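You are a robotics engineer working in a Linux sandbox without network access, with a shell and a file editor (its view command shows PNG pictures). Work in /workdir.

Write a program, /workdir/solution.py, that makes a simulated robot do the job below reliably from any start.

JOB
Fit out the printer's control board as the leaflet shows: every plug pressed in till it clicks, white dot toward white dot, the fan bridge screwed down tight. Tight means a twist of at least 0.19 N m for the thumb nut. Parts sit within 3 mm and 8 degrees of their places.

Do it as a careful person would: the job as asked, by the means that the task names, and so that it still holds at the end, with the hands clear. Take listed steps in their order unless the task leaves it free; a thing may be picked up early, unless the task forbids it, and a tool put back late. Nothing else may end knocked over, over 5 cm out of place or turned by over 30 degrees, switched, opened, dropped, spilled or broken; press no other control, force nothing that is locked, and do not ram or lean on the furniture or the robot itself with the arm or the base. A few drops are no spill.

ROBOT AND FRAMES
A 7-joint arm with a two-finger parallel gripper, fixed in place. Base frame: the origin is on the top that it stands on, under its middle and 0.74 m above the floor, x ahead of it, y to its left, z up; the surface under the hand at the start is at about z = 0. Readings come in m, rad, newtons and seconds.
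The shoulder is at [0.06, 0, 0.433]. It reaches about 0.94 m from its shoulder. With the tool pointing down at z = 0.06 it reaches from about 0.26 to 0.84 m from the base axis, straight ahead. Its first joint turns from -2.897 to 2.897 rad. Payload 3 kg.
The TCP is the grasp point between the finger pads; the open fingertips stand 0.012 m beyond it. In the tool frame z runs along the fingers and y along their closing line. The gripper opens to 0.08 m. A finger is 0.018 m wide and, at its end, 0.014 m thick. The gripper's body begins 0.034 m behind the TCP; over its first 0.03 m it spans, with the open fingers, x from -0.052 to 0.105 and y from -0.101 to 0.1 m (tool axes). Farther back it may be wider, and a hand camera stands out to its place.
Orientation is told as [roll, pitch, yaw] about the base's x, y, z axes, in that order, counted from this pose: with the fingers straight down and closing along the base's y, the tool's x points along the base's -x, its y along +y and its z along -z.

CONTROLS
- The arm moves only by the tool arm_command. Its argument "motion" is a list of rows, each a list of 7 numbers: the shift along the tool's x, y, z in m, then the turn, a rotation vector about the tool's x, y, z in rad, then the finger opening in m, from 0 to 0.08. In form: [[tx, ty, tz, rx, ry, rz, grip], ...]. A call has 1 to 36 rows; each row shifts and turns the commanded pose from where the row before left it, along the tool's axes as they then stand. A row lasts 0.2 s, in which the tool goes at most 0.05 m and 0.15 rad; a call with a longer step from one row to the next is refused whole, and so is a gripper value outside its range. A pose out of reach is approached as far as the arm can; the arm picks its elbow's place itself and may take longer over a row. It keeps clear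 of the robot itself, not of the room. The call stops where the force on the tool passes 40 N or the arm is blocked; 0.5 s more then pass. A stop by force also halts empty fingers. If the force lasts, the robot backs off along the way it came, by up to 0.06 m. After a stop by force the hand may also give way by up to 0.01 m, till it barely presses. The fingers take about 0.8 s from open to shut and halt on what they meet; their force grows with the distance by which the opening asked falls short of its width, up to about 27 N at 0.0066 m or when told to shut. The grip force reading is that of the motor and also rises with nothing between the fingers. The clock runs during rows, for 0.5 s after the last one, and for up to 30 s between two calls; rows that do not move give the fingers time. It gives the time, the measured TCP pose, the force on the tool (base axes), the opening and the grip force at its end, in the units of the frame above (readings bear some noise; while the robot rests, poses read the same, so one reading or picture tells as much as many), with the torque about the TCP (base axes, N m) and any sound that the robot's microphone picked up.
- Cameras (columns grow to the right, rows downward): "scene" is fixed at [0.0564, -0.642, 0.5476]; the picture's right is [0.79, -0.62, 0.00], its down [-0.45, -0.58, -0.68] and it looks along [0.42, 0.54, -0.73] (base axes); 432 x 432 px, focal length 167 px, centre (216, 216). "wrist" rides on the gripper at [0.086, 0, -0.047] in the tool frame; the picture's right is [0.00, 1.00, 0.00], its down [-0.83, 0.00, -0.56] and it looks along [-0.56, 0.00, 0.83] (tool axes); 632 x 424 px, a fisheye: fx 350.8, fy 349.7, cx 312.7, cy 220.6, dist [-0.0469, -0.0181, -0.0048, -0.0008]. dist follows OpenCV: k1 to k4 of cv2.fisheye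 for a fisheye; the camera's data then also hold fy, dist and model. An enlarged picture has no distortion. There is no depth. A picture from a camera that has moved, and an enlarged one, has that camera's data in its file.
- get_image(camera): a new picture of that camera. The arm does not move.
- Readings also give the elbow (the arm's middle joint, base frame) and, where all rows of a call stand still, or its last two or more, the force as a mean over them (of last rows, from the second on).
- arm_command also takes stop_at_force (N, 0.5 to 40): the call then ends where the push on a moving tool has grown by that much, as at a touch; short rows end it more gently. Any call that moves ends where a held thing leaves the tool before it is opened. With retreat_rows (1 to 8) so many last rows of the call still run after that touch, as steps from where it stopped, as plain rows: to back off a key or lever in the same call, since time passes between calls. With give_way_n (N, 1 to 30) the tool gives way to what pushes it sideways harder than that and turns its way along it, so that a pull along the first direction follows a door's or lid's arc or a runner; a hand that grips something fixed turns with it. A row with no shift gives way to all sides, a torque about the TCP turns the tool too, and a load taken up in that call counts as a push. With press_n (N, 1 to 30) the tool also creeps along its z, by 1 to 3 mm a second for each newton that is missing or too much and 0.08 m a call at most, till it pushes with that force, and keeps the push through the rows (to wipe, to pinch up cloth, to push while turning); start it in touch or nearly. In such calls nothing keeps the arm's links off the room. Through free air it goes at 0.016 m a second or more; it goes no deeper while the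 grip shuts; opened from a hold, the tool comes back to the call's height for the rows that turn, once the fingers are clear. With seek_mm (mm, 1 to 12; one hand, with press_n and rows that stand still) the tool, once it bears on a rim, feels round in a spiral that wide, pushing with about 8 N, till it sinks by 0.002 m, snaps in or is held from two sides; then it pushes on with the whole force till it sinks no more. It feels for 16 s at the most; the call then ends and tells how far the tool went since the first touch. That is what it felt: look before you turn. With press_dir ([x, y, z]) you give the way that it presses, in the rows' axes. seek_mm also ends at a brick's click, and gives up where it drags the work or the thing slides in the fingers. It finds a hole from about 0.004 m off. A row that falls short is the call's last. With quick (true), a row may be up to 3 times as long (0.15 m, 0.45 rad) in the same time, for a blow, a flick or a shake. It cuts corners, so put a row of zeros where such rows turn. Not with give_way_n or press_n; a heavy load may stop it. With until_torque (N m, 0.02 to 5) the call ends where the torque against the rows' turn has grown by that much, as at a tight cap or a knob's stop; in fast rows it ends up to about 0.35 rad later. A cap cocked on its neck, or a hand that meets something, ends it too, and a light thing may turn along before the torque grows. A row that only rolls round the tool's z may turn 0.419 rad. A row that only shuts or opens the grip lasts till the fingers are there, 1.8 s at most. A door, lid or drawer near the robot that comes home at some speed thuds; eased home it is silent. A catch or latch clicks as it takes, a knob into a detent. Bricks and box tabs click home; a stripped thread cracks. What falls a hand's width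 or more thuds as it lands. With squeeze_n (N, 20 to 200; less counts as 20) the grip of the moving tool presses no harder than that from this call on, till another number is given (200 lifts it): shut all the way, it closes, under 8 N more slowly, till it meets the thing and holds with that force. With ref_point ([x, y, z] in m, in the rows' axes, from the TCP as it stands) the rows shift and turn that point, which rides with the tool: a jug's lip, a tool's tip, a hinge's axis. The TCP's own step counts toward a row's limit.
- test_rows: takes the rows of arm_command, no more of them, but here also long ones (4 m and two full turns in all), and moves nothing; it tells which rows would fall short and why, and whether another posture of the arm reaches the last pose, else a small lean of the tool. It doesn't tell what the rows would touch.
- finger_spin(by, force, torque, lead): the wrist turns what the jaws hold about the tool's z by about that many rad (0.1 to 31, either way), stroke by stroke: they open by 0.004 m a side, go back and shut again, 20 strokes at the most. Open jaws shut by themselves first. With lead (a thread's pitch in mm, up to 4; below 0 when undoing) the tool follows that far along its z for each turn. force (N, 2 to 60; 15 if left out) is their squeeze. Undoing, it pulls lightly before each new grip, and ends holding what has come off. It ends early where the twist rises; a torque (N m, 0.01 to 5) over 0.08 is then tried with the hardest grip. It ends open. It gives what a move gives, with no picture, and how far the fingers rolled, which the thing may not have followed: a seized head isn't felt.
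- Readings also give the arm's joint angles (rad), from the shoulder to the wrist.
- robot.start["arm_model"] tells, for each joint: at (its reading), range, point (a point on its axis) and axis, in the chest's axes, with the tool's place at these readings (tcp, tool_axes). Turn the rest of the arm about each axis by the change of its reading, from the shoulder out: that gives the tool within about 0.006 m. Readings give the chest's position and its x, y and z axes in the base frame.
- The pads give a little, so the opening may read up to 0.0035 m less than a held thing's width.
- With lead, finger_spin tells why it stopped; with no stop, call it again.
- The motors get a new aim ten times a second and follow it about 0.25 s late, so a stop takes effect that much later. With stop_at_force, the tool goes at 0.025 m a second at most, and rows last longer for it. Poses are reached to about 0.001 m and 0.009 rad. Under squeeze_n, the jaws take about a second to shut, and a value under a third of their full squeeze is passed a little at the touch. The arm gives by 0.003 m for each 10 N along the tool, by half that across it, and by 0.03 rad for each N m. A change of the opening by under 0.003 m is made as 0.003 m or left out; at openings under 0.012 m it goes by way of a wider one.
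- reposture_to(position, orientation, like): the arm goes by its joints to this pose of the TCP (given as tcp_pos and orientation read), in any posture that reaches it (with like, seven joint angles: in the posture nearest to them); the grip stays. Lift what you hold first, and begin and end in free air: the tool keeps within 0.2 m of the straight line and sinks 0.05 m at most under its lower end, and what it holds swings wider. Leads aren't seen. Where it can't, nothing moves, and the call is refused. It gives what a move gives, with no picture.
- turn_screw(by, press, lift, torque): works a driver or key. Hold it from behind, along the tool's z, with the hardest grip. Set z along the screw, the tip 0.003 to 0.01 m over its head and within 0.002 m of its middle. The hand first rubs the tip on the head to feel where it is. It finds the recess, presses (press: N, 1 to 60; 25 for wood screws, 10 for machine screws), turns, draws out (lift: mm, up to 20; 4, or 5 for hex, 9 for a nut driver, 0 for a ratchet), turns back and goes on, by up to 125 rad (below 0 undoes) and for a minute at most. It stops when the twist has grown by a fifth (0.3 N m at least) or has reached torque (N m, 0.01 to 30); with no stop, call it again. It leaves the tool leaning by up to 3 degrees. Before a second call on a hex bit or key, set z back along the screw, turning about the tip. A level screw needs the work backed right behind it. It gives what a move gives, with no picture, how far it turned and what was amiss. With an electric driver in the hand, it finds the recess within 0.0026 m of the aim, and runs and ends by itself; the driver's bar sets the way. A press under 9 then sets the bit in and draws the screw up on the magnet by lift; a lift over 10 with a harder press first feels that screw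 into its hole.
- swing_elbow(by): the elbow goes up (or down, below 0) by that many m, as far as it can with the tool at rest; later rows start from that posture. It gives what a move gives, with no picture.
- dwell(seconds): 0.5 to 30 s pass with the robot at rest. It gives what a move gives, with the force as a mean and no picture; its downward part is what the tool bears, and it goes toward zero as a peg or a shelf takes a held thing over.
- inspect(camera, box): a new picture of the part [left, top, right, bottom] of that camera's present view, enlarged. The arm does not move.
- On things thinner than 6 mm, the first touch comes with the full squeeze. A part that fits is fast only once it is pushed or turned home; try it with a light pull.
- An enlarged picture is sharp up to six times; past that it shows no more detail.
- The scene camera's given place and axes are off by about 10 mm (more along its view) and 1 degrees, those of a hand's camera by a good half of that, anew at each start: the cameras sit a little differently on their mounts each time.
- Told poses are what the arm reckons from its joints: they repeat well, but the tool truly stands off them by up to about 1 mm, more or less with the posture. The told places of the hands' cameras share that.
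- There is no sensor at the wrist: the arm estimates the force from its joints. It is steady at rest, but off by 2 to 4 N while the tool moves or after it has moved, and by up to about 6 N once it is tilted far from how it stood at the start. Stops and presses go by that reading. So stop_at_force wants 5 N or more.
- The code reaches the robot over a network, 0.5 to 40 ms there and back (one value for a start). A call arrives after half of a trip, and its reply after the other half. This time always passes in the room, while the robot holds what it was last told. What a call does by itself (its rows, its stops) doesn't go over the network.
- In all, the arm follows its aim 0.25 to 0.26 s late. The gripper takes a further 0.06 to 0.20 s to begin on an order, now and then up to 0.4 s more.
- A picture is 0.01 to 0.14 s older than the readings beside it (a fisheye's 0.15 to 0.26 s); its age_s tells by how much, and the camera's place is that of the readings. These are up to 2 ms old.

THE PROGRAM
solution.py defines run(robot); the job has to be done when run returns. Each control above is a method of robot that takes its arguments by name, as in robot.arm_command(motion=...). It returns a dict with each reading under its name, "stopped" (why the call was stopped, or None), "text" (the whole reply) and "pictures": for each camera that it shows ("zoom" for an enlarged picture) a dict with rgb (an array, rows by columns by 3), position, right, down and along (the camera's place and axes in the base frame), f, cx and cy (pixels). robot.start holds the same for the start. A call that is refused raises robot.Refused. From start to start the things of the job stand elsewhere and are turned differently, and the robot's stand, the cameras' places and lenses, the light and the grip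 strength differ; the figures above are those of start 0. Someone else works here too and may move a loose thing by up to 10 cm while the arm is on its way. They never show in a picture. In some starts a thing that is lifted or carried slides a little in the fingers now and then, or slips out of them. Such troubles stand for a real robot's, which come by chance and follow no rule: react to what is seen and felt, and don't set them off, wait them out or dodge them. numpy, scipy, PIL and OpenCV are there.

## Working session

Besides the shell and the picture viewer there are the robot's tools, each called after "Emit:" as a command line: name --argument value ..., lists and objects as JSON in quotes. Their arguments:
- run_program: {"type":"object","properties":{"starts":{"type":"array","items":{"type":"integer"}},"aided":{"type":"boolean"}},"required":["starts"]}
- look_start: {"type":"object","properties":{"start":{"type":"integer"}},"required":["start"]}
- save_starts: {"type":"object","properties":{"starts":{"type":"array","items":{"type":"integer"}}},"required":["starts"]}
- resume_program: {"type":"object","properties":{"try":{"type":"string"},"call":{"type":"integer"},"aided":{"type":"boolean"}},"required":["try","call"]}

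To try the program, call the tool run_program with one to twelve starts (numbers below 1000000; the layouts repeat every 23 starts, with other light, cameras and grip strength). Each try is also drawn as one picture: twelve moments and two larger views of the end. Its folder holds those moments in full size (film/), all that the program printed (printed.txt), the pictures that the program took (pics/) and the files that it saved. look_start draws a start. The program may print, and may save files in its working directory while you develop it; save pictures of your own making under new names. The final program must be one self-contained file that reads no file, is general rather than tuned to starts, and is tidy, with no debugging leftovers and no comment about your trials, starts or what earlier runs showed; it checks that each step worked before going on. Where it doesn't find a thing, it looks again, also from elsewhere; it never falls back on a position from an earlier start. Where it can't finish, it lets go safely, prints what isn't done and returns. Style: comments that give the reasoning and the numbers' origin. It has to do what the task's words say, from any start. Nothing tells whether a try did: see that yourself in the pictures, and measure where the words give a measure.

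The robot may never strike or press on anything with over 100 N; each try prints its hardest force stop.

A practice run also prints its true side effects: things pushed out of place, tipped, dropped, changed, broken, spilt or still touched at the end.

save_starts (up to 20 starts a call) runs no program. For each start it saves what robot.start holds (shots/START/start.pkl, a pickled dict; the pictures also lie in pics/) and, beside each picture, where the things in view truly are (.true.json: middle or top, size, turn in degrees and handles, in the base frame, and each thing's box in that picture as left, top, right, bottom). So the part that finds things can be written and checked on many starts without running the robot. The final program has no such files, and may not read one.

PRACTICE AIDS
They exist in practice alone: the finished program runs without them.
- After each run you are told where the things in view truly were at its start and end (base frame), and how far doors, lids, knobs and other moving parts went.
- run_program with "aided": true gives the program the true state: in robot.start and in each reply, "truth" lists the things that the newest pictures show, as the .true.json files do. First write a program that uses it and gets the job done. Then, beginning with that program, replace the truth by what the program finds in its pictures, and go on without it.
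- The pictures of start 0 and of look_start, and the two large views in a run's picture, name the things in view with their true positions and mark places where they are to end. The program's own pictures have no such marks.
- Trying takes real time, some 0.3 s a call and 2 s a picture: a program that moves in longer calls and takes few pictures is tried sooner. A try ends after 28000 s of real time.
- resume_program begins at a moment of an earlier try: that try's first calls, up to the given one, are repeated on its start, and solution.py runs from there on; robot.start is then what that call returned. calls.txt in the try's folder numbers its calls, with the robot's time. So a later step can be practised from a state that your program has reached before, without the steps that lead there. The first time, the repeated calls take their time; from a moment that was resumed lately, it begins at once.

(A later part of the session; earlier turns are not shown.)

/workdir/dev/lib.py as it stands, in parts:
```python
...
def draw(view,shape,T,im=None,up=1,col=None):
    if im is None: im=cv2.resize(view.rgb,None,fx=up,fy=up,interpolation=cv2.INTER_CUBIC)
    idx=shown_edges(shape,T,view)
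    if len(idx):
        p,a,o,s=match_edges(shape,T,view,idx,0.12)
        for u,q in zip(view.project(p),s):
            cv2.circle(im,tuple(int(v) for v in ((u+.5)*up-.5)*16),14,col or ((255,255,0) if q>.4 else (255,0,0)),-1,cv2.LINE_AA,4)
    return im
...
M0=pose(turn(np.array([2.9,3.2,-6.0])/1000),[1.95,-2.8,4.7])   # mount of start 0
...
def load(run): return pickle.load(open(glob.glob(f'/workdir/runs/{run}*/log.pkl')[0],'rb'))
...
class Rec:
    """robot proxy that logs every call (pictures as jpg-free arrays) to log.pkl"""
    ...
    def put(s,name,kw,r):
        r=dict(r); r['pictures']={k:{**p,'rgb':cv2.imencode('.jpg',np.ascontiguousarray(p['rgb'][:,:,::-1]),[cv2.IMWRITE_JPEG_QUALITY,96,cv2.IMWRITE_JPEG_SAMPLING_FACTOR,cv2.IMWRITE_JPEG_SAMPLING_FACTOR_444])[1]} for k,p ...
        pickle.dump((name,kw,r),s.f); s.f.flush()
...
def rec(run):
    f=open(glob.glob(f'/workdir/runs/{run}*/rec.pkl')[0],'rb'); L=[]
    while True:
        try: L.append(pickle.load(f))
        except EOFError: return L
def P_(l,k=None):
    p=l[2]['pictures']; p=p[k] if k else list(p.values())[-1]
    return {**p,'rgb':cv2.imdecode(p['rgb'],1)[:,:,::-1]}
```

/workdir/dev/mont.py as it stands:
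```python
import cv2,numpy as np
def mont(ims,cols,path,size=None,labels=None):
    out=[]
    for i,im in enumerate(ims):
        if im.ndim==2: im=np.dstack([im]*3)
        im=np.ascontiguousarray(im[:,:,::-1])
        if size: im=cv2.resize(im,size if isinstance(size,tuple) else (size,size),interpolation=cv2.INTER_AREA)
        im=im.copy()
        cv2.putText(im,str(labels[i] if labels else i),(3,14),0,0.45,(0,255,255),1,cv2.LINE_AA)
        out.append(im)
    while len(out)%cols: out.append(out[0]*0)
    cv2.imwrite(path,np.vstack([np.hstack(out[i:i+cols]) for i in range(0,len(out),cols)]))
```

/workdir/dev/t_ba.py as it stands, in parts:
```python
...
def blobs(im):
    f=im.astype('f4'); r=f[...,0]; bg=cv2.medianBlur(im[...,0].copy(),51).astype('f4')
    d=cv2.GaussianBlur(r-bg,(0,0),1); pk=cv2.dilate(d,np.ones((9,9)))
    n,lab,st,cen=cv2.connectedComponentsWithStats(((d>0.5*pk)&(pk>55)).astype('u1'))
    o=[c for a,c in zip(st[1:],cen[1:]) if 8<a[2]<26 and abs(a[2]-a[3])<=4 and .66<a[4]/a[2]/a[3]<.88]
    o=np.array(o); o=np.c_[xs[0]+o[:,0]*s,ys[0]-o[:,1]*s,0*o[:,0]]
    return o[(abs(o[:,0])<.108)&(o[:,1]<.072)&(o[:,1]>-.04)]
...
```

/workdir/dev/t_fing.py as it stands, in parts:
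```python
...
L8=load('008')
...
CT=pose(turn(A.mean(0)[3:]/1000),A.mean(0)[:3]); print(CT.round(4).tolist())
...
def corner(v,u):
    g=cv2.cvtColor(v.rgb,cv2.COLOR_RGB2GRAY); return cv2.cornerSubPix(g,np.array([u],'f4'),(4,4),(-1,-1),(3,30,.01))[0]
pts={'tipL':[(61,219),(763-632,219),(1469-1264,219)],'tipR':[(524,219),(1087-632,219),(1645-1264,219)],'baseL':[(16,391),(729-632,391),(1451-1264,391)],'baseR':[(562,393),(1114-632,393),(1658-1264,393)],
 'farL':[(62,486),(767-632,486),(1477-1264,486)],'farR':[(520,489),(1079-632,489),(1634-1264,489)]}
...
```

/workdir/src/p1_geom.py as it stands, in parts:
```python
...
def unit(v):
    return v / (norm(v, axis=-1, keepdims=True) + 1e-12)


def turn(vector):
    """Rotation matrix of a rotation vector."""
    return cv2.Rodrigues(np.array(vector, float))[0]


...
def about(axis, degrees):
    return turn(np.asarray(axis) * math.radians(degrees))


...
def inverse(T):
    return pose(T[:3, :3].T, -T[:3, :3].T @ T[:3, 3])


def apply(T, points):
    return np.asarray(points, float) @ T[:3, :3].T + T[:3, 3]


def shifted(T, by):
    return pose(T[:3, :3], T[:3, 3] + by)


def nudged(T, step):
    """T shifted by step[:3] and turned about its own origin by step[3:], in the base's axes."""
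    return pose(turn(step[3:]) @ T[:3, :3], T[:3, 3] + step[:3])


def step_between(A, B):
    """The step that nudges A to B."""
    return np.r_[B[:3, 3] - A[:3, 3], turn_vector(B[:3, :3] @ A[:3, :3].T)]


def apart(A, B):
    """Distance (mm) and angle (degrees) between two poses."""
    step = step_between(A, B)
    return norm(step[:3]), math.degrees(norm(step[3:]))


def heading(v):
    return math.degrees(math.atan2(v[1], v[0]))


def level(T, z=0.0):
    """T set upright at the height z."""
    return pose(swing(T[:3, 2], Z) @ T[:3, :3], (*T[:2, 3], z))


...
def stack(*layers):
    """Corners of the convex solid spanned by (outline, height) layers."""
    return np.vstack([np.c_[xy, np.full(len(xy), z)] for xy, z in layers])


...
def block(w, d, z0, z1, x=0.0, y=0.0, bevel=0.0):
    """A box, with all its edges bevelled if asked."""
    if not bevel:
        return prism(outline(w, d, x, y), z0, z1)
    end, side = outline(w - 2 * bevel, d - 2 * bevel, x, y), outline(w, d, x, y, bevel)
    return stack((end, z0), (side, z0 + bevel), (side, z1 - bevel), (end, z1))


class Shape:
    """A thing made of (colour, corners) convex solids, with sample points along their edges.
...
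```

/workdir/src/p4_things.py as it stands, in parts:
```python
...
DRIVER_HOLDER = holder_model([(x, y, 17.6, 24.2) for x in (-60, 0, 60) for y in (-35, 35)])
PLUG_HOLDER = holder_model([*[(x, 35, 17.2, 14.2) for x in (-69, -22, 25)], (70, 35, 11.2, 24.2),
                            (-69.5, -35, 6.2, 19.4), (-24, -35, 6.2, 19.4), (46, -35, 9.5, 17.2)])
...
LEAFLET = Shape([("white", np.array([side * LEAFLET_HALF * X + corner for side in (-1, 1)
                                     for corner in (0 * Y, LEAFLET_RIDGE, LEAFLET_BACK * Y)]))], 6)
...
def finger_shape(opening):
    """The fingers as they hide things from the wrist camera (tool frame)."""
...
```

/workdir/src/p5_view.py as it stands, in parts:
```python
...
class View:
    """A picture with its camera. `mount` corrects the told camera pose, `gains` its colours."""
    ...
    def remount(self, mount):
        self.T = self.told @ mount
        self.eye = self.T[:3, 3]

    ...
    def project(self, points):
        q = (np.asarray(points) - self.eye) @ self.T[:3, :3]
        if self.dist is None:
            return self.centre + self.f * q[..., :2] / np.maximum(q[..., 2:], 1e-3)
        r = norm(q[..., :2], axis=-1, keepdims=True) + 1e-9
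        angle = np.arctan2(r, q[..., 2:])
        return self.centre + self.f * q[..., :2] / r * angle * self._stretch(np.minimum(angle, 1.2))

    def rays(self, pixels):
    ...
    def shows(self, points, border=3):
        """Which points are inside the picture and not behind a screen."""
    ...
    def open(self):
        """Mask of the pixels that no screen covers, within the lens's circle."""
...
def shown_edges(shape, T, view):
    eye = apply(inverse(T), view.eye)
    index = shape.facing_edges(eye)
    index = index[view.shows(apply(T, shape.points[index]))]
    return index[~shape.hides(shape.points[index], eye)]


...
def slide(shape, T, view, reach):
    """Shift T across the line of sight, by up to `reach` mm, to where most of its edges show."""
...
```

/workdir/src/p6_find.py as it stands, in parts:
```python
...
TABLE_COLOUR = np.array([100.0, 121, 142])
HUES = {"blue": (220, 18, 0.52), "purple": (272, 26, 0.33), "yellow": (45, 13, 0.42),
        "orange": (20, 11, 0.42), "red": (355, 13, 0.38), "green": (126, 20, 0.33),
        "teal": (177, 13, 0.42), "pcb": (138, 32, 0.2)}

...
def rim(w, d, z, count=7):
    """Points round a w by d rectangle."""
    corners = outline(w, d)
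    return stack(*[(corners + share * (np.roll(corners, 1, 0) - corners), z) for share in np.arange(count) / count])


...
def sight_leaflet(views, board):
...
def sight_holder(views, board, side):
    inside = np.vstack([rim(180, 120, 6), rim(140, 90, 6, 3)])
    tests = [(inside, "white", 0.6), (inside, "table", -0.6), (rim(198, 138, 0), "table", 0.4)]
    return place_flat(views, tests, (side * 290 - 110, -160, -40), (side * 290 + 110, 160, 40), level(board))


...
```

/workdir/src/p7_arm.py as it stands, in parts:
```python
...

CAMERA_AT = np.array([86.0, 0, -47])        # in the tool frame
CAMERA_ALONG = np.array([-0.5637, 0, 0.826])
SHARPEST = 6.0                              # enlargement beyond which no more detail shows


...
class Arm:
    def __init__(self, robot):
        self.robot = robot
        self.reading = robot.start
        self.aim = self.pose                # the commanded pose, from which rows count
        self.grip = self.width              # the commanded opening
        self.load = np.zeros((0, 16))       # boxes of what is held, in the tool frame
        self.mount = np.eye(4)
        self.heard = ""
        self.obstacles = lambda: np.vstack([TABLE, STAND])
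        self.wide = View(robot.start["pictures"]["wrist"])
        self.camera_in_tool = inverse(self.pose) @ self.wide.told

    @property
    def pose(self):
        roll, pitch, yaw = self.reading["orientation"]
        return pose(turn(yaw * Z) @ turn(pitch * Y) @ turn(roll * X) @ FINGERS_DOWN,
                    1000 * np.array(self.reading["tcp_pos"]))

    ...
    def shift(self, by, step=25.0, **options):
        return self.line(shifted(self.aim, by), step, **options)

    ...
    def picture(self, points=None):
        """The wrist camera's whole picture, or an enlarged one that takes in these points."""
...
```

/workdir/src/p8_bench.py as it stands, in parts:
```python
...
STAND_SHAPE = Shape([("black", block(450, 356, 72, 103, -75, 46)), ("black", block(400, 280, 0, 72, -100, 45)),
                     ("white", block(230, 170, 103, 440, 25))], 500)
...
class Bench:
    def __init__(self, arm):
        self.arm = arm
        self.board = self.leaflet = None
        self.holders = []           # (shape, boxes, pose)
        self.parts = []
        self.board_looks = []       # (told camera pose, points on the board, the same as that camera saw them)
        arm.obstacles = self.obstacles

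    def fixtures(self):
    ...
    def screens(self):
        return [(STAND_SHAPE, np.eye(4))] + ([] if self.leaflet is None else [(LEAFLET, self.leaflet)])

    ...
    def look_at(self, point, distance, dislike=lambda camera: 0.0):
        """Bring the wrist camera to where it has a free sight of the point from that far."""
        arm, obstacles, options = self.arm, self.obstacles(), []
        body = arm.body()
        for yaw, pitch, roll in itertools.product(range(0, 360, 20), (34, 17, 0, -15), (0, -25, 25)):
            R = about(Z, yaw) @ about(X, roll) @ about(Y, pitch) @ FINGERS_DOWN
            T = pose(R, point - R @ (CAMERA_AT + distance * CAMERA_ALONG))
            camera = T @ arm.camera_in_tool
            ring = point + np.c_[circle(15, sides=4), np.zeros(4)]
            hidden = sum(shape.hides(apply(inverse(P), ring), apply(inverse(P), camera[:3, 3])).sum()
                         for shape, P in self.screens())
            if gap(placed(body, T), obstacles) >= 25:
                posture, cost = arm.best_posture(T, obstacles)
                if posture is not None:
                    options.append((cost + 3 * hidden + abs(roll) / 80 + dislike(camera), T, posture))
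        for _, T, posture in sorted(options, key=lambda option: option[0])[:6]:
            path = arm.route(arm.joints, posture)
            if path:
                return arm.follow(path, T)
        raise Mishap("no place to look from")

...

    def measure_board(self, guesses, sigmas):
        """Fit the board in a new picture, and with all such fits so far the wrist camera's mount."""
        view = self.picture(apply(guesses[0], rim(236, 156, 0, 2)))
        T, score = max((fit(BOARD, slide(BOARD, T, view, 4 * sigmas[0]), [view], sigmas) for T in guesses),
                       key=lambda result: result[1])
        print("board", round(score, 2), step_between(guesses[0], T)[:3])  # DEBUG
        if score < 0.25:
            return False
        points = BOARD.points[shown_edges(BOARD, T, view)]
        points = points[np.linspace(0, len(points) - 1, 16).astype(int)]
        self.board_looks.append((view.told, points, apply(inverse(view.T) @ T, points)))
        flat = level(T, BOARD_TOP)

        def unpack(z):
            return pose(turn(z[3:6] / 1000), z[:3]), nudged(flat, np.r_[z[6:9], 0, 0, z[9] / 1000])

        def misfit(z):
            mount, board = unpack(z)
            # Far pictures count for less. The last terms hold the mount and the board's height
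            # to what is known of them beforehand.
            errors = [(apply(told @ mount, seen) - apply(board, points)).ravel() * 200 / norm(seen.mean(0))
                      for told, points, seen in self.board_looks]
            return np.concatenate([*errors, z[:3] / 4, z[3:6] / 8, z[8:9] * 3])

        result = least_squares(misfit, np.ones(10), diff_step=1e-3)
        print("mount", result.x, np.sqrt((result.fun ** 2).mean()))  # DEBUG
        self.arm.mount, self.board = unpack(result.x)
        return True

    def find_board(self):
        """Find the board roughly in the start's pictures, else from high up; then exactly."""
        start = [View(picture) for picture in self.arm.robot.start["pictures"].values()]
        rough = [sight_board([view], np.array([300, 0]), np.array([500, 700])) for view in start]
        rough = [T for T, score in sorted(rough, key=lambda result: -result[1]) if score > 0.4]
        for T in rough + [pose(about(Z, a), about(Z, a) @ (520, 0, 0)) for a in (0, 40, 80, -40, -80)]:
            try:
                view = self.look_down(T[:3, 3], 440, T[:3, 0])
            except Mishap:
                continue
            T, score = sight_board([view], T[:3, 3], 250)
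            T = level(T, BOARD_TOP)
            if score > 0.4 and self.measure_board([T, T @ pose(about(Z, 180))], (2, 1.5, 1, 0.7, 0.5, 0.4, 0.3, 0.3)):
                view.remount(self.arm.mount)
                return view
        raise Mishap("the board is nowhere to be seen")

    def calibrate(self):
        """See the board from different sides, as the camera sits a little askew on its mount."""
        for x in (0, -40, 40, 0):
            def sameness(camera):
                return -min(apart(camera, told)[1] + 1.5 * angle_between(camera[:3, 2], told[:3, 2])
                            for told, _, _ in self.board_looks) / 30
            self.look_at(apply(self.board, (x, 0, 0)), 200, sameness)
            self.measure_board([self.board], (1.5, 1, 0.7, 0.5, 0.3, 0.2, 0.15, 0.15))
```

```bash
cd /workdir/dev; cat >> t_fing.py <<'E'
print('---')
def at(v,u,x=8.8): r=v.rays(u); return v.eye+r*(x-v.eye[0])/r[0]
for i,l in enumerate(L8[19:22]):
    v=View(l['c'],M0,1.); v.told=CT; v.remount(M0); print(l['r']['width'],l['r']['finger_force'],v.f,v.centre,[at(v,corner(v,pts[k][i])) for k in('tipL','tipR','baseL','baseR')])
d=pickle.load(open(f'../shots/0/start.pkl','rb')); v=View(d['pictures']['wrist']); v.told=CT; v.remount(M0)
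gy,gz=np.meshgrid(np.arange(-70,70,.1),np.arange(20,-20,-.1)); im=cv2.remap(v.rgb,v.project(np.stack([gy*0+8.8,gy,gz],-1)).astype('f4'),None,cv2.INTER_CUBIC)
im[::100,::4]=255; im[::4,::100]=255; mont([im],1,'../pics/a.jpg')
E
python t_fing.py | tail -3
```

```text
0.025 0.0 [917.4 917.4] [ 318.3 -147.1] [array([  8.8 , -21.98,  10.73]), array([ 8.8 , 21.55, 10.73]), array([  8.8 , -22.08,  -4.77]), array([ 8.8 , 21.84, -4.75])]
0.012 0.0 [917.4 917.4] [ 318.3 -147.1] [array([  8.8 , -15.55,  10.73]), array([ 8.8 , 15.17, 10.74]), array([  8.8 , -15.56,  -4.79]), array([ 8.8 , 15.33, -4.76])]
0.0 21.2 [917.4 917.4] [ 318.3 -147.1] [array([ 8.8 , -8.55, 10.71]), array([ 8.8,  8.2, 10.7]), array([ 8.8 , -8.44, -4.79]), array([ 8.8 ,  8.22, -4.76])]
```

View /workdir/pics/a.jpg

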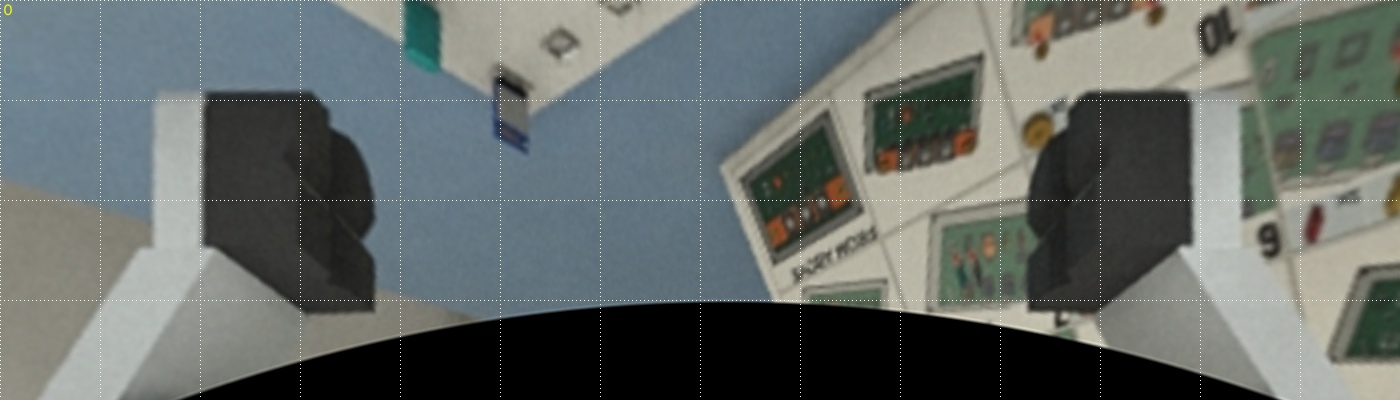

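```bash
cd /workdir; cat >> src/p4_things.py <<'E'


def pad_shape(opening):
    """The black finger pads as the wrist camera sees them; a filler covers their grooved faces."""
    return Shape([("black", block(17.6, 9.37, -4.75, 10.73, 0, side * (opening / 2 + 4.685))) for side in (-1, 1)], 0.6,
                 [("any", block(18, 2, -5, 11, 0, side * (opening / 2 + 0.7))) for side in (-1, 1)])
E
python - <<'E'
s=open('/workdir/src/p7_arm.py').read()
s=s.replace('''CAMERA_AT = np.array([86.0, 0, -47])        # in the tool frame
CAMERA_ALONG = np.array([-0.5637, 0, 0.826])
SHARPEST = 6.0                              # enlargement beyond which no more detail shows
''','''CAMERA = pose(turn((-0.4682, -0.4686, 1.5196)), (85.8, -0.23, -46.6))    # as told, in the tool frame
SHARPEST = 6.0      # enlargement beyond which no more detail shows
''')
s=s.replace("        self.camera_in_tool = inverse(self.pose) @ self.wide.told\n","").replace("self.camera_in_tool","CAMERA")
s=s.replace("self.grip = self.width              #","self.grip = min(self.width, 80)     #")
open('/workdir/src/p7_arm.py','w').write(s)
s=open('/workdir/src/p8_bench.py').read()
s=s.replace("R @ (CAMERA_AT + distance * CAMERA_ALONG)","R @ apply(CAMERA, distance * Z)").replace("arm.camera_in_tool","CAMERA")
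s=s.replace('''        arm.obstacles = self.obstacles
''','''        self.tcp_looks = []         # the TCP as the camera saw it
        arm.obstacles = self.obstacles
''')
s=s.replace('''            return np.concatenate([*errors, z''','''            errors += [apply(CAMERA @ mount, tcp) * 10 for tcp in self.tcp_looks]
            return np.concatenate([*errors, z''')
s=s.replace('''            self.measure_board([self.board], (1.5''','''            if not self.tcp_looks:
                self.measure_pads()
            self.measure_board([self.board], (1.5''')
s=s.replace('''    def find_board(self):''','''    def measure_pads(self):
        """See where the fingers stand from the camera; unlike the board, this is free of the arm's errors."""
        pads, tool = pad_shape(self.arm.grip), self.arm.pose
        view = self.arm.picture(apply(tool, 1.15 * pads.corners))
        view.screens = []
        T, score = fit(pads, slide(pads, tool, view, 7), [view], (1, 0.7, 0.5, 0.4, 0.3, 0.2, 0.2, 0.1, 0.1),
                       (tool, np.diag([0, 0, 0, 1e4, 1e6, 1e4])))
        print("pads", score, (inverse(tool) @ T)[:3, 3], apply(inverse(view.T), T[:3, 3]))  # DEBUG
        if score > 0.35:
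            self.tcp_looks.append(apply(inverse(view.T), T[:3, 3]))

    def find_board(self):''')
open('/workdir/src/p8_bench.py','w').write(s)
E
cat > dev/t_sv.py <<'E'
from lib import *
ims=[]
for d in sorted(glob.glob(f'../runs/{sys.argv[1]}_*')):
    if not os.path.exists(d+'/b.pkl'): continue
    B,M,Lf=pickle.load(open(d+'/b.pkl','rb'))[:3]; L=rec(d.split('/')[-1]+'/../'+d.split('/')[-1]+'/.'[:0]) if 0 else None
    f=open(d+'/rec.pkl','rb'); L=[]
    while f.peek(1): L.append(pickle.load(f))
    V=[]
    for l in L:
        if 'tcp_pos' in l[2]: r=l[2]
        if l[0]=='get_image':
            a=Arm.__new__(Arm); a.reading=r
            v=View(P_(l),M,View(P_(L[0],'wrist')).gains); v.screens=[(finger_shape(round(a.width)),a.pose),(STAND_SHAPE,np.eye(4))]; V.append(v)
    V=V[:3]; L2,s=sight_leaflet(V,B); o=[]
    for v in V: v.screens.append((LEAFLET,L2)); del v.open
    H=[sight_holder(V,B,k) for k in(-1,1)]
    rel=lambda T:((inverse(B)@T)[:2,3].round(),round(heading((inverse(B)@T)[:3,0])))
    print(d,round(s,2),rel(Lf),rel(L2),[(rel(h),round(s,2)) for h,s in H])
    for v in V:
        im=v.rgb.copy(); im[~v.open]//=2
        draw(v,DRIVER_HOLDER[0],H[0][0],im,col=(255,0,0)); draw(v,PLUG_HOLDER[0],H[1][0],im,col=(255,0,0)); v.screens.pop(); draw(v,LEAFLET,L2,im,col=(255,255,0)); ims.append(im)
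mont(ims[:12],3,'../pics/a.jpg')
E
cd dev; python t_sv.py 010
```

```text
../runs/010_start0 0.93 (array([107., 168.]), 10) (array([ 94., 167.]), 10) [((array([-275., -102.]), -4), np.float64(0.91)), ((array([256.,  25.]), -5), np.float64(1.0))]
../runs/010_start16 0.98 (array([105., 174.]), -7) (array([100., 180.]), -9) [((array([-293.,  -68.]), 0), np.float64(0.83)), ((array([250.,  25.]), 2), np.float64(0.93))]
```

View /workdir/pics/a.jpg

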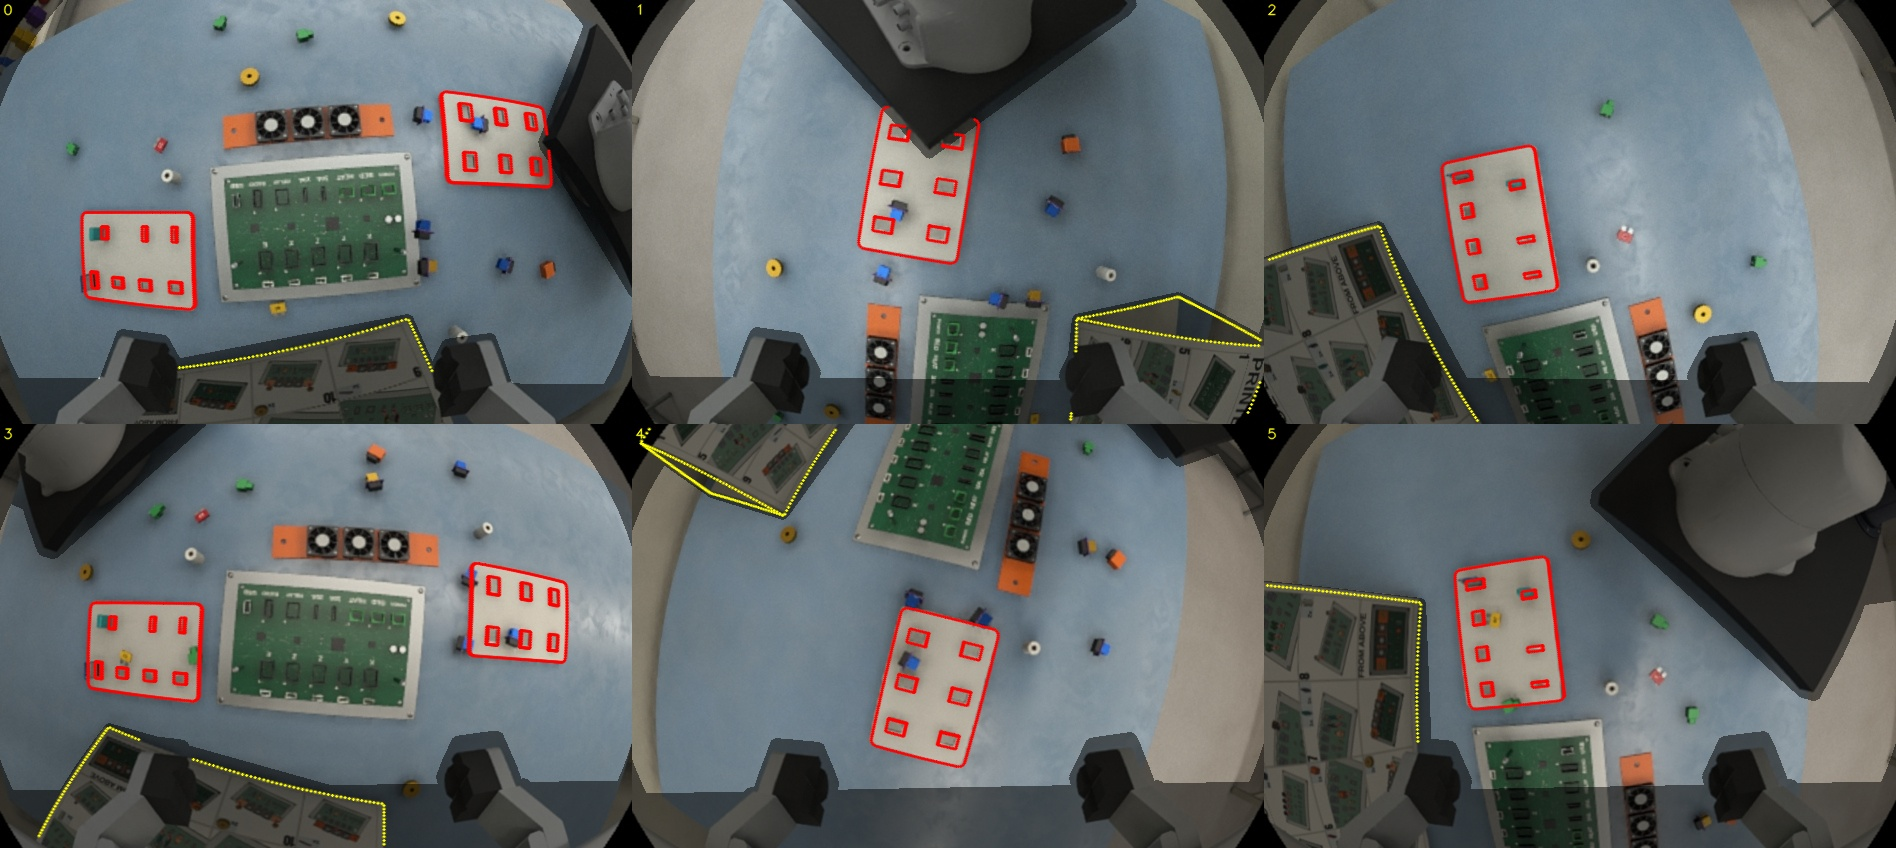

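Emit:
run_program --starts '[0,13]' --aided true

```text
start 0: the program ran to its end; ended at 38 s after 35 calls; force stops 0; side effects: none; picture: runs/011_start0/film.png
truly, at the start (base frame, m): fan bridge middle [0.331, -0.376, 0.007], turned -45.0 degrees; white spacer middle [0.411, -0.045, 0.017], turned -120.0 degrees; white spacer middle [0.495, -0.465, 0.017], turned 52.0 degrees; blue motor driver middle [0.222, -0.271, 0.008], turned 120.0 degrees; blue motor driver middle [0.339, -0.178, 0.011], turned 153.0 degrees; blue motor driver middle [0.293, -0.046, 0.008], turned -70.0 degrees; blue motor driver middle [0.171, -0.203, 0.014], turned -59.0 degrees; gold motor driver middle [0.371, -0.142, 0.009], turned 135.0 degrees; green terminal plug middle [0.233, -0.466, 0.008], turned 148.0 degrees; green terminal plug middle [0.577, -0.649, 0.008], turned -82.0 degrees; green terminal plug middle [0.288, -0.58, 0.008], turned -158.0 degrees; red fuse middle [0.477, -0.518, 0.003], turned -81.0 degrees; yellow fuse middle [0.536, -0.25, 0.003], turned 57.0 degrees; orange relay middle [0.245, 0.028, 0.009], turned 149.0 degrees; wireless module middle [0.694, -0.477, 0.026], turned -50.0 degrees; teal firmware stick middle [0.625, -0.502, 0.027], turned -50.0 degrees
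truly, at the end (base frame, m): fan bridge middle [0.331, -0.376, 0.007], turned -45.0 degrees; white spacer middle [0.411, -0.045, 0.017], turned -120.0 degrees; white spacer middle [0.495, -0.465, 0.017], turned 52.0 degrees; blue motor driver middle [0.222, -0.271, 0.008], turned 120.0 degrees; blue motor driver middle [0.339, -0.178, 0.011], turned 153.0 degrees; blue motor driver middle [0.293, -0.046, 0.008], turned -70.0 degrees; blue motor driver middle [0.171, -0.203, 0.014], turned -59.0 degrees; gold motor driver middle [0.371, -0.142, 0.009], turned 135.0 degrees; green terminal plug middle [0.233, -0.466, 0.008], turned 148.0 degrees; green terminal plug middle [0.577, -0.649, 0.008], turned -82.0 degrees; green terminal plug middle [0.288, -0.58, 0.008], turned -158.0 degrees; red fuse middle [0.477, -0.518, 0.003], turned -81.0 degrees; yellow fuse middle [0.536, -0.25, 0.003], turned 57.0 degrees; wireless module middle [0.694, -0.477, 0.026], turned -50.0 degrees; teal firmware stick middle [0.625, -0.502, 0.027], turned -50.0 degrees; thumb nut middle [0.118, -0.389, 0.007], turned 56.0 degrees
[4, 1, 2, 1, 1, 1, 0, 1, 2, 1, 2] 49 14

start 13: the program ran to its end; ended at 33 s after 37 calls; force stops 0; side effects: none; picture: runs/011_start13/film.png
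truly, at the start (base frame, m): fan bridge middle [0.472, 0.235, 0.007], turned -135.0 degrees; white spacer middle [0.485, 0.335, 0.017], turned 26.0 degrees; white spacer middle [0.569, 0.367, 0.017], turned -10.0 degrees; blue motor driver middle [0.675, 0.226, 0.011], turned 73.0 degrees; blue motor driver middle [0.835, 0.221, 0.008], turned -134.0 degrees; blue motor driver middle [0.778, 0.296, 0.012], turned -28.0 degrees; blue motor driver middle [0.444, 0.363, 0.008], turned 78.0 degrees; gold motor driver middle [0.543, 0.451, 0.008], turned 61.0 degrees; green terminal plug middle [0.322, 0.131, 0.008], turned -173.0 degrees; green terminal plug middle [0.363, 0.227, 0.008], turned 76.0 degrees; green terminal plug middle [0.288, 0.297, 0.008], turned -108.0 degrees; red fuse middle [0.435, 0.095, 0.007], turned -128.0 degrees; yellow fuse middle [0.377, -0.107, 0.009], turned -66.0 degrees; orange relay middle [0.647, 0.262, 0.009], turned -47.0 degrees; wireless module middle [0.338, -0.133, 0.026], turned -115.0 degrees; teal firmware stick middle [0.286, -0.081, 0.027], turned -115.0 degrees
truly, at the end (base frame, m): fan bridge middle [0.472, 0.235, 0.007], turned -135.0 degrees; white spacer middle [0.485, 0.335, 0.017], turned 26.0 degrees; white spacer middle [0.569, 0.367, 0.017], turned -10.0 degrees; blue motor driver middle [0.675, 0.226, 0.011], turned 73.0 degrees; blue motor driver middle [0.444, 0.363, 0.008], turned 78.0 degrees; gold motor driver middle [0.543, 0.451, 0.008], turned 61.0 degrees; green terminal plug middle [0.322, 0.131, 0.008], turned -173.0 degrees; green terminal plug middle [0.363, 0.227, 0.008], turned 76.0 degrees; green terminal plug middle [0.288, 0.297, 0.008], turned -108.0 degrees; red fuse middle [0.435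, 0.095, 0.007], turned -128.0 degrees; yellow fuse middle [0.377, -0.107, 0.009], turned -66.0 degrees; orange relay middle [0.647, 0.262, 0.009], turned -47.0 degrees; wireless module middle [0.338, -0.133, 0.026], turned -115.0 degrees; teal firmware stick middle [0.286, -0.081, 0.027], turned -115.0 degrees; thumb nut middle [0.379, 0.274, 0.007], turned -24.0 degrees; plug holder middle [0.337, -0.055, 0.006], turned -115.0 degrees
[4, 1, 3, 1, 1, 1, 0, 1, 2, 1, 1] 47 14
```

```bash
cd /workdir; cat runs/011_start13/log.txt; grep -E "mount|pads" runs/011_start0/log.txt; cat > dev/show.py <<'E'
from lib import *
# usage: show.py run_glob [tag|numbers...]
ims=[];lab=[]
for f in sorted(glob.glob(f'/workdir/runs/{sys.argv[1]}/dbg/*.pkl')):
    n=int(f[-7:-4])
    if len(sys.argv)>2 and all(a.isdigit() for a in sys.argv[2:]) and str(n) not in sys.argv[2:]: continue
    d=dbg(f); v=d['view']
    if len(sys.argv)>2 and not (d['tag'] in sys.argv[2:] or str(n) in sys.argv[2:]): continue
    im=v.rgb.copy()
    if d['T'] is not None:
        if not os.environ.get('RAW'): draw(v,d['kind'].shape,d['T'],im)
        if '_board' in d['kw'] and not os.environ.get('RAW'): v.screens.append((d['kind'].shape,d['T'])); draw(v,BOARD,d['kw']['_board'],im)
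        u=v.project(ball(apply(d['T'],d['kind'].shape.middle),d['kind'].radius*float(os.environ.get('R',1.5)))); h=int(min(np.ptp(u,axis=0).max(),632)); c=np.clip((u.max(0)+u.min(0))/2,h/2,632-h/2)
        im=cv2.getRectSubPix(im,(h,h),tuple(c))
    ims.append(im); lab.append(f"{f.split('start')[1].split('/')[0]}:{n} {d['tag']} "+' '.join('%.2f'%r for r in d['kw'].get('ratings',[])))
n=len(ims); cols=min(n,int(np.ceil(np.sqrt(n*1.6)))); mont(ims,cols,'/workdir/pics/a.jpg',min(int(os.environ.get('S',420)),1700//cols),lab)
E
cd dev; python show.py '011*'
```

```text
board 0.58 [ 6.54 -0.01 -2.83]
mount [-0.01  0.01 -2.75  1.18 -0.62 -0.01 -0.58  0.13 -0.02 -0.14] 0.10144811829373653
pads 0.4839323117768213 [-1.22 -5.55 -0.27] [-5.93 45.75 89.47]
board 0.22 [-6.17  0.12  2.77]
board 0.2 [-2.55  2.4   1.89]
board 0.21 [ 1.27  3.96 -0.12]
board 0.22 [-5.67  0.9   2.13]
holder 0.5900000000000001 0.5454826837947415 [-0.63 -0.3  -0.    0.    0.   -0.04]
[1 c17] examine blue driver [830.4 227.9   9.8] up [ 0.99 -0.02 -0.1 ] ratings=[1.43 0.62]
[2 c18] examine blue driver [774.  302.2  14.9] up [ 0.92 -0.4   0.04] ratings=[1.51 0.65]
[3 c19] examine blue driver [672.1 231.8   9.2] up [ 0.98 -0.19 -0.  ] ratings=[1.56 0.49]
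[4 c20] examine blue driver [441.5 369.7  13.7] up [-0.75 -0.66 -0.06] ratings=[1.46 0.61]
[5 c21] examine yellow fuse [655.2 452.5   9. ] up [-0.55  0.75 -0.36] ratings=[0.5  0.35 0.29]
[6 c22] examine gold driver [540.3 457.1   9. ] up [ 0.99 -0.01 -0.11] ratings=[1.51 1.17 1.11]
[7 c23] examine thumb nut [375.9 280.3   6.2] up [ 0.02 -0.01  1.  ] ratings=[1.29 0.64 0.62]
[8 c24] examine red fuse [432.  101.8   6.4] up [-1.   -0.   -0.01] ratings=[1.62]
[9 c25] examine relay [643.5 268.1   7.6] up [ 1.   -0.05 -0.05] ratings=[1.66]
[10 c26] bridge fan bridge [468.4 240.9   4.6] up [-0.    0.02  1.  ] ratings=[1.7]
[11 c27] examine spacer [659.9 440.9  17.3] up [0.19 0.01 0.98] ratings=[0.7]
[12 c28] examine spacer [565.9 372.6  17.2] up [ 0. -0. -1.] ratings=[1.59]
[13 c29] examine spacer [482.1 341.6  17.6] up [ 0.   -0.01 -1.  ] ratings=[1.61]
holder 0.7657142857142858 0.4691582987396524 [ 1.84  0.76  0.   -0.    0.   -0.02]
[14 c33] examine yellow fuse [ 382.  -111.3    7.7] up [-1.   -0.   -0.08] ratings=[1.39 0.97 0.78]
[15 c34] examine green plug [327.2 126.4   9.7] up [ 1.   -0.01 -0.  ] ratings=[1.51]
[16 c35] examine green plug [294.1 292.7  10.6] up [-0.07 -0.17  0.98] ratings=[1.18]
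[17 c36] examine green plug [368.  221.7  11.3] up [ 0.98  0.04 -0.22] ratings=[1.36]
[18 c37] examine firmware stick [292.  -82.6  20.5] up [-0.79 -0.24 -0.56] ratings=[1.14]
mount [ 0.   -0.01  5.16  2.14  2.82  0.   -1.49  0.33  0.04 -0.15] 0.19596481982971145
pads 0.37350183806037107 [ 0.22 -4.35 -2.64] [-4.73 45.5  78.79]
mount [ 5.5   0.41  7.26 15.58 -7.59 -1.16  2.72 -2.2  -1.15 -5.12] 0.6320201026226181
mount [  6.77   0.42   7.19  16.02 -13.91  16.85  -1.86  -0.77  -0.99 -17.2 ] 0.8807371090373921
mount [  5.73   0.37   6.68  18.91 -10.28   2.11   0.99  -3.57  -1.19  14.8 ] 1.2890700200869072
mount [  5.05   0.2    6.46  18.74 -10.16  -8.09  -1.    -2.11  -0.8   -0.75] 1.4167363975410774
```

View /workdir/pics/a.jpg

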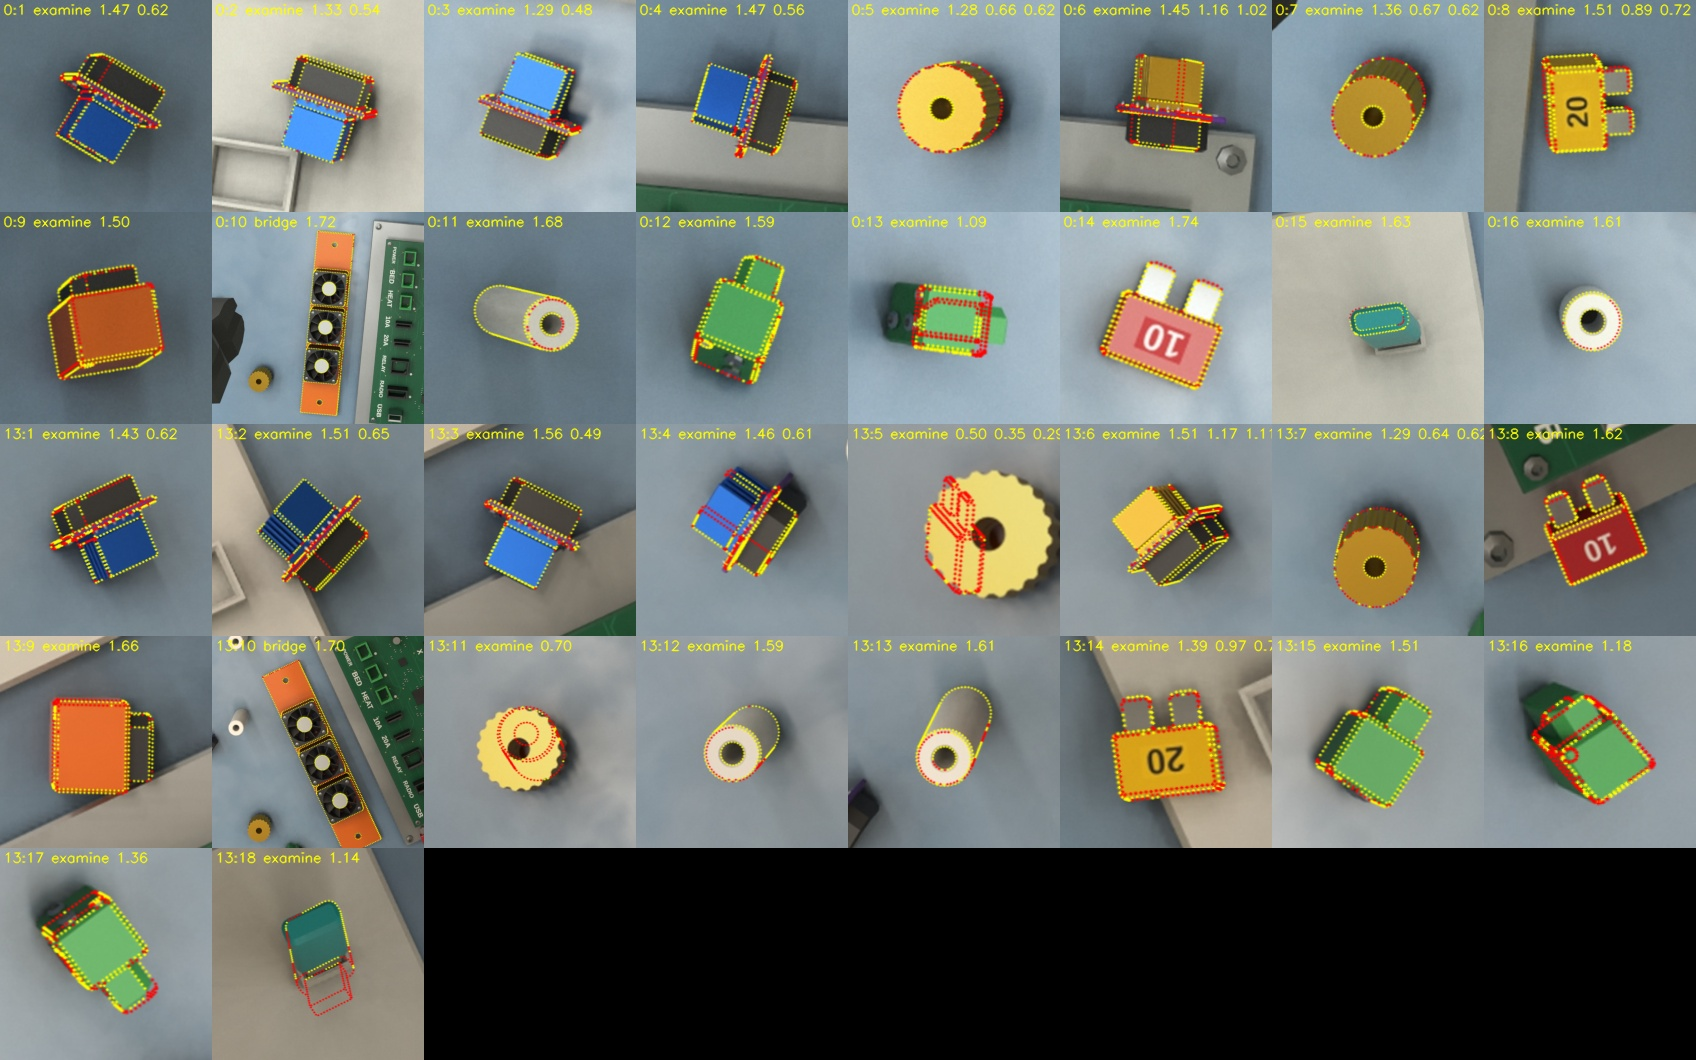

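```bash
cd /workdir; python - <<'E'
s=open('/workdir/src/p8_bench.py').read()
a=s.index("    def measure_board"); b=s.index("    def find_board")
s=s[:a]+'''    def measure_board(self, guesses, doubt):
        """Fit the board, which is within `doubt` mm of one of the guesses, in a new picture."""
        view = self.picture(apply(guesses[0], rim(236, 156, 0, 2)))
        guesses = [slide(BOARD, slide(BOARD, T, view, doubt), view, 3) for T in guesses]
        T, score = max((fit(BOARD, T, [view], (2, 1.5, 1, 0.7, 0.5, 0.4, 0.3, 0.2, 0.2)) for T in guesses),
                       key=lambda result: result[1])
        DEBUG("board", score=score, step=step_between(guesses[0], T)[:3])
        if score < 0.33:
            return False
        points = BOARD.points[shown_edges(BOARD, T, view)]
        points = points[np.linspace(0, len(points) - 1, 16).astype(int)]
        self.board_looks.append((view.told, points, apply(inverse(view.T) @ T, points)))
        self.board = T
        self.solve_mount()
        return True

    def measure_pads(self):
        """See where the fingers stand from the camera; unlike the board, this is free of the arm's errors."""
        pads, tool = pad_shape(self.arm.grip), self.arm.pose
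        view = self.arm.picture(apply(tool, 1.15 * pads.corners))
        view.screens = []
        guesses = [slide(pads, shifted(tool, d * unit(tool[:3, 3] - view.eye)), view, 3) for d in (-1.5, 0, 1.5)]
        T, score = max((fit(pads, T, [view], COARSE[3:] + FINE, (tool, np.diag([0, 0, 0, 1e4, 1e6, 1e4])))
                        for T in guesses), key=lambda result: result[1])
        DEBUG("pads", view, score=score, off=(inverse(tool) @ T)[:3, 3])
        if score > 0.45 and apart(T, tool)[0] < 3:
            self.tcp_looks.append(apply(inverse(view.T), T[:3, 3]))
            self.solve_mount()

    def solve_mount(self):
        """The camera's mount and the board's pose that best agree with all looks at the board and the pads."""
        flat = level(self.board, BOARD_TOP)

        def unpack(z):
            return pose(turn(z[3:6] / 1000), z[:3]), nudged(flat, np.r_[z[6:9], 0, 0, z[9] / 1000])

        def misfit(z):
            mount, board = unpack(z)
            # Far pictures count for less. The last terms hold the mount and the board's height
            # to what is known of them beforehand.
            errors = [(apply(told @ mount, seen) - apply(board, points)).ravel() * 200 / norm(seen.mean(0))
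                      for told, points, seen in self.board_looks]
            errors += [apply(CAMERA @ mount, tcp) * 15 for tcp in self.tcp_looks]
            return np.concatenate([*errors, z[:3] / 4, z[3:6] / 8, z[8:9] * 3])

        result = least_squares(misfit, np.ones(10), diff_step=1e-3)
        DEBUG("mount", x=result.x, rms=np.sqrt((result.fun ** 2).mean()))
        self.arm.mount, self.board = unpack(result.x)

'''+s[b:]
s=s.replace("self.measure_board([T, T @ pose(about(Z, 180))], (2, 1.5, 1, 0.7, 0.5, 0.4, 0.3, 0.3))","self.measure_board([T, T @ pose(about(Z, 180))], 12)")
s=s.replace('''            if not self.tcp_looks:
                self.measure_pads()
            self.measure_board([self.board], (1.5, 1, 0.7, 0.5, 0.3, 0.2, 0.15, 0.15))
''','''            self.measure_board([self.board], 24 if len(self.board_looks) < 3 else 8)
        self.measure_pads()
''')
s=s.replace('''        self.arm.shift(max(0, 390''','''        self.arm.grip = 60
        self.arm.shift(max(0, 390''')
open('/workdir/src/p8_bench.py','w').write(s)
s=open('/workdir/src/p6_find.py').read()
s=s.replace('''"purple": (272, 26, 0.33), "yellow": (45, 13, 0.42),
        "orange": (20, 11, 0.42), "red": (355, 13, 0.38), "green": (126, 20, 0.33),
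        "teal": (177, 13, 0.42)''','''"purple": (272, 26, 0.3), "yellow": (47, 15, 0.32),
        "orange": (20, 11, 0.35), "red": (353, 15, 0.22), "green": (128, 22, 0.2),
        "teal": (177, 13, 0.3)''')
open('/workdir/src/p6_find.py','w').write(s)
E
cat > solution.py <<'E'
import sys,time; sys.path.insert(0,'/workdir/dev')
from lib import *
import lib
def run(robot):
    out=sys.stdout; sys.stdout=open('log.txt','w')
    t0=time.time(); robot=Rec(robot); a=Arm(robot); b=Bench(a); lib._dbg.update(on=True,robot=robot,arm=a)
    truth={}; put=robot.put
    def put2(n,kw,r):
        put(n,kw,r); t=r.get('truth') or []
        for x in (t['things'] if isinstance(t,dict) else t): truth[x['name'],tuple(x['centre'])]=x
    robot.put=put2
    def scan(wide):
        DEBUG('wide',wide); pts=[]
        for (n,c) in list(truth):
            p=np.array(c)*1000
            if 'holder' not in n and 'bridge' not in n and 'board' not in n and wide.shows(ball(p,15),10).all() and norm(p-wide.eye)<1.35*wide.eye[2]: pts.append((n,p))
        for col,p,area in b.blobs(wide):
            if col=='yellow' and norm(p-wide.eye)<1.35*wide.eye[2] and all(norm(p-q)>22 for _,q in pts): pts.append(('thumb nut?',p))
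        for n,p in pts[:20]: DEBUG('zoom',b.picture(ball(p,36)),name=n,point=p)
    b.scan=scan
    b.survey()
    pickle.dump((b.board,a.mount,b.leaflet,[h[2] for h in b.holders],list(truth.values()),a.joints),open('b.pkl','wb'))
    sys.stdout.flush(); sys.stdout=out
E
```

```text
(no output)
```

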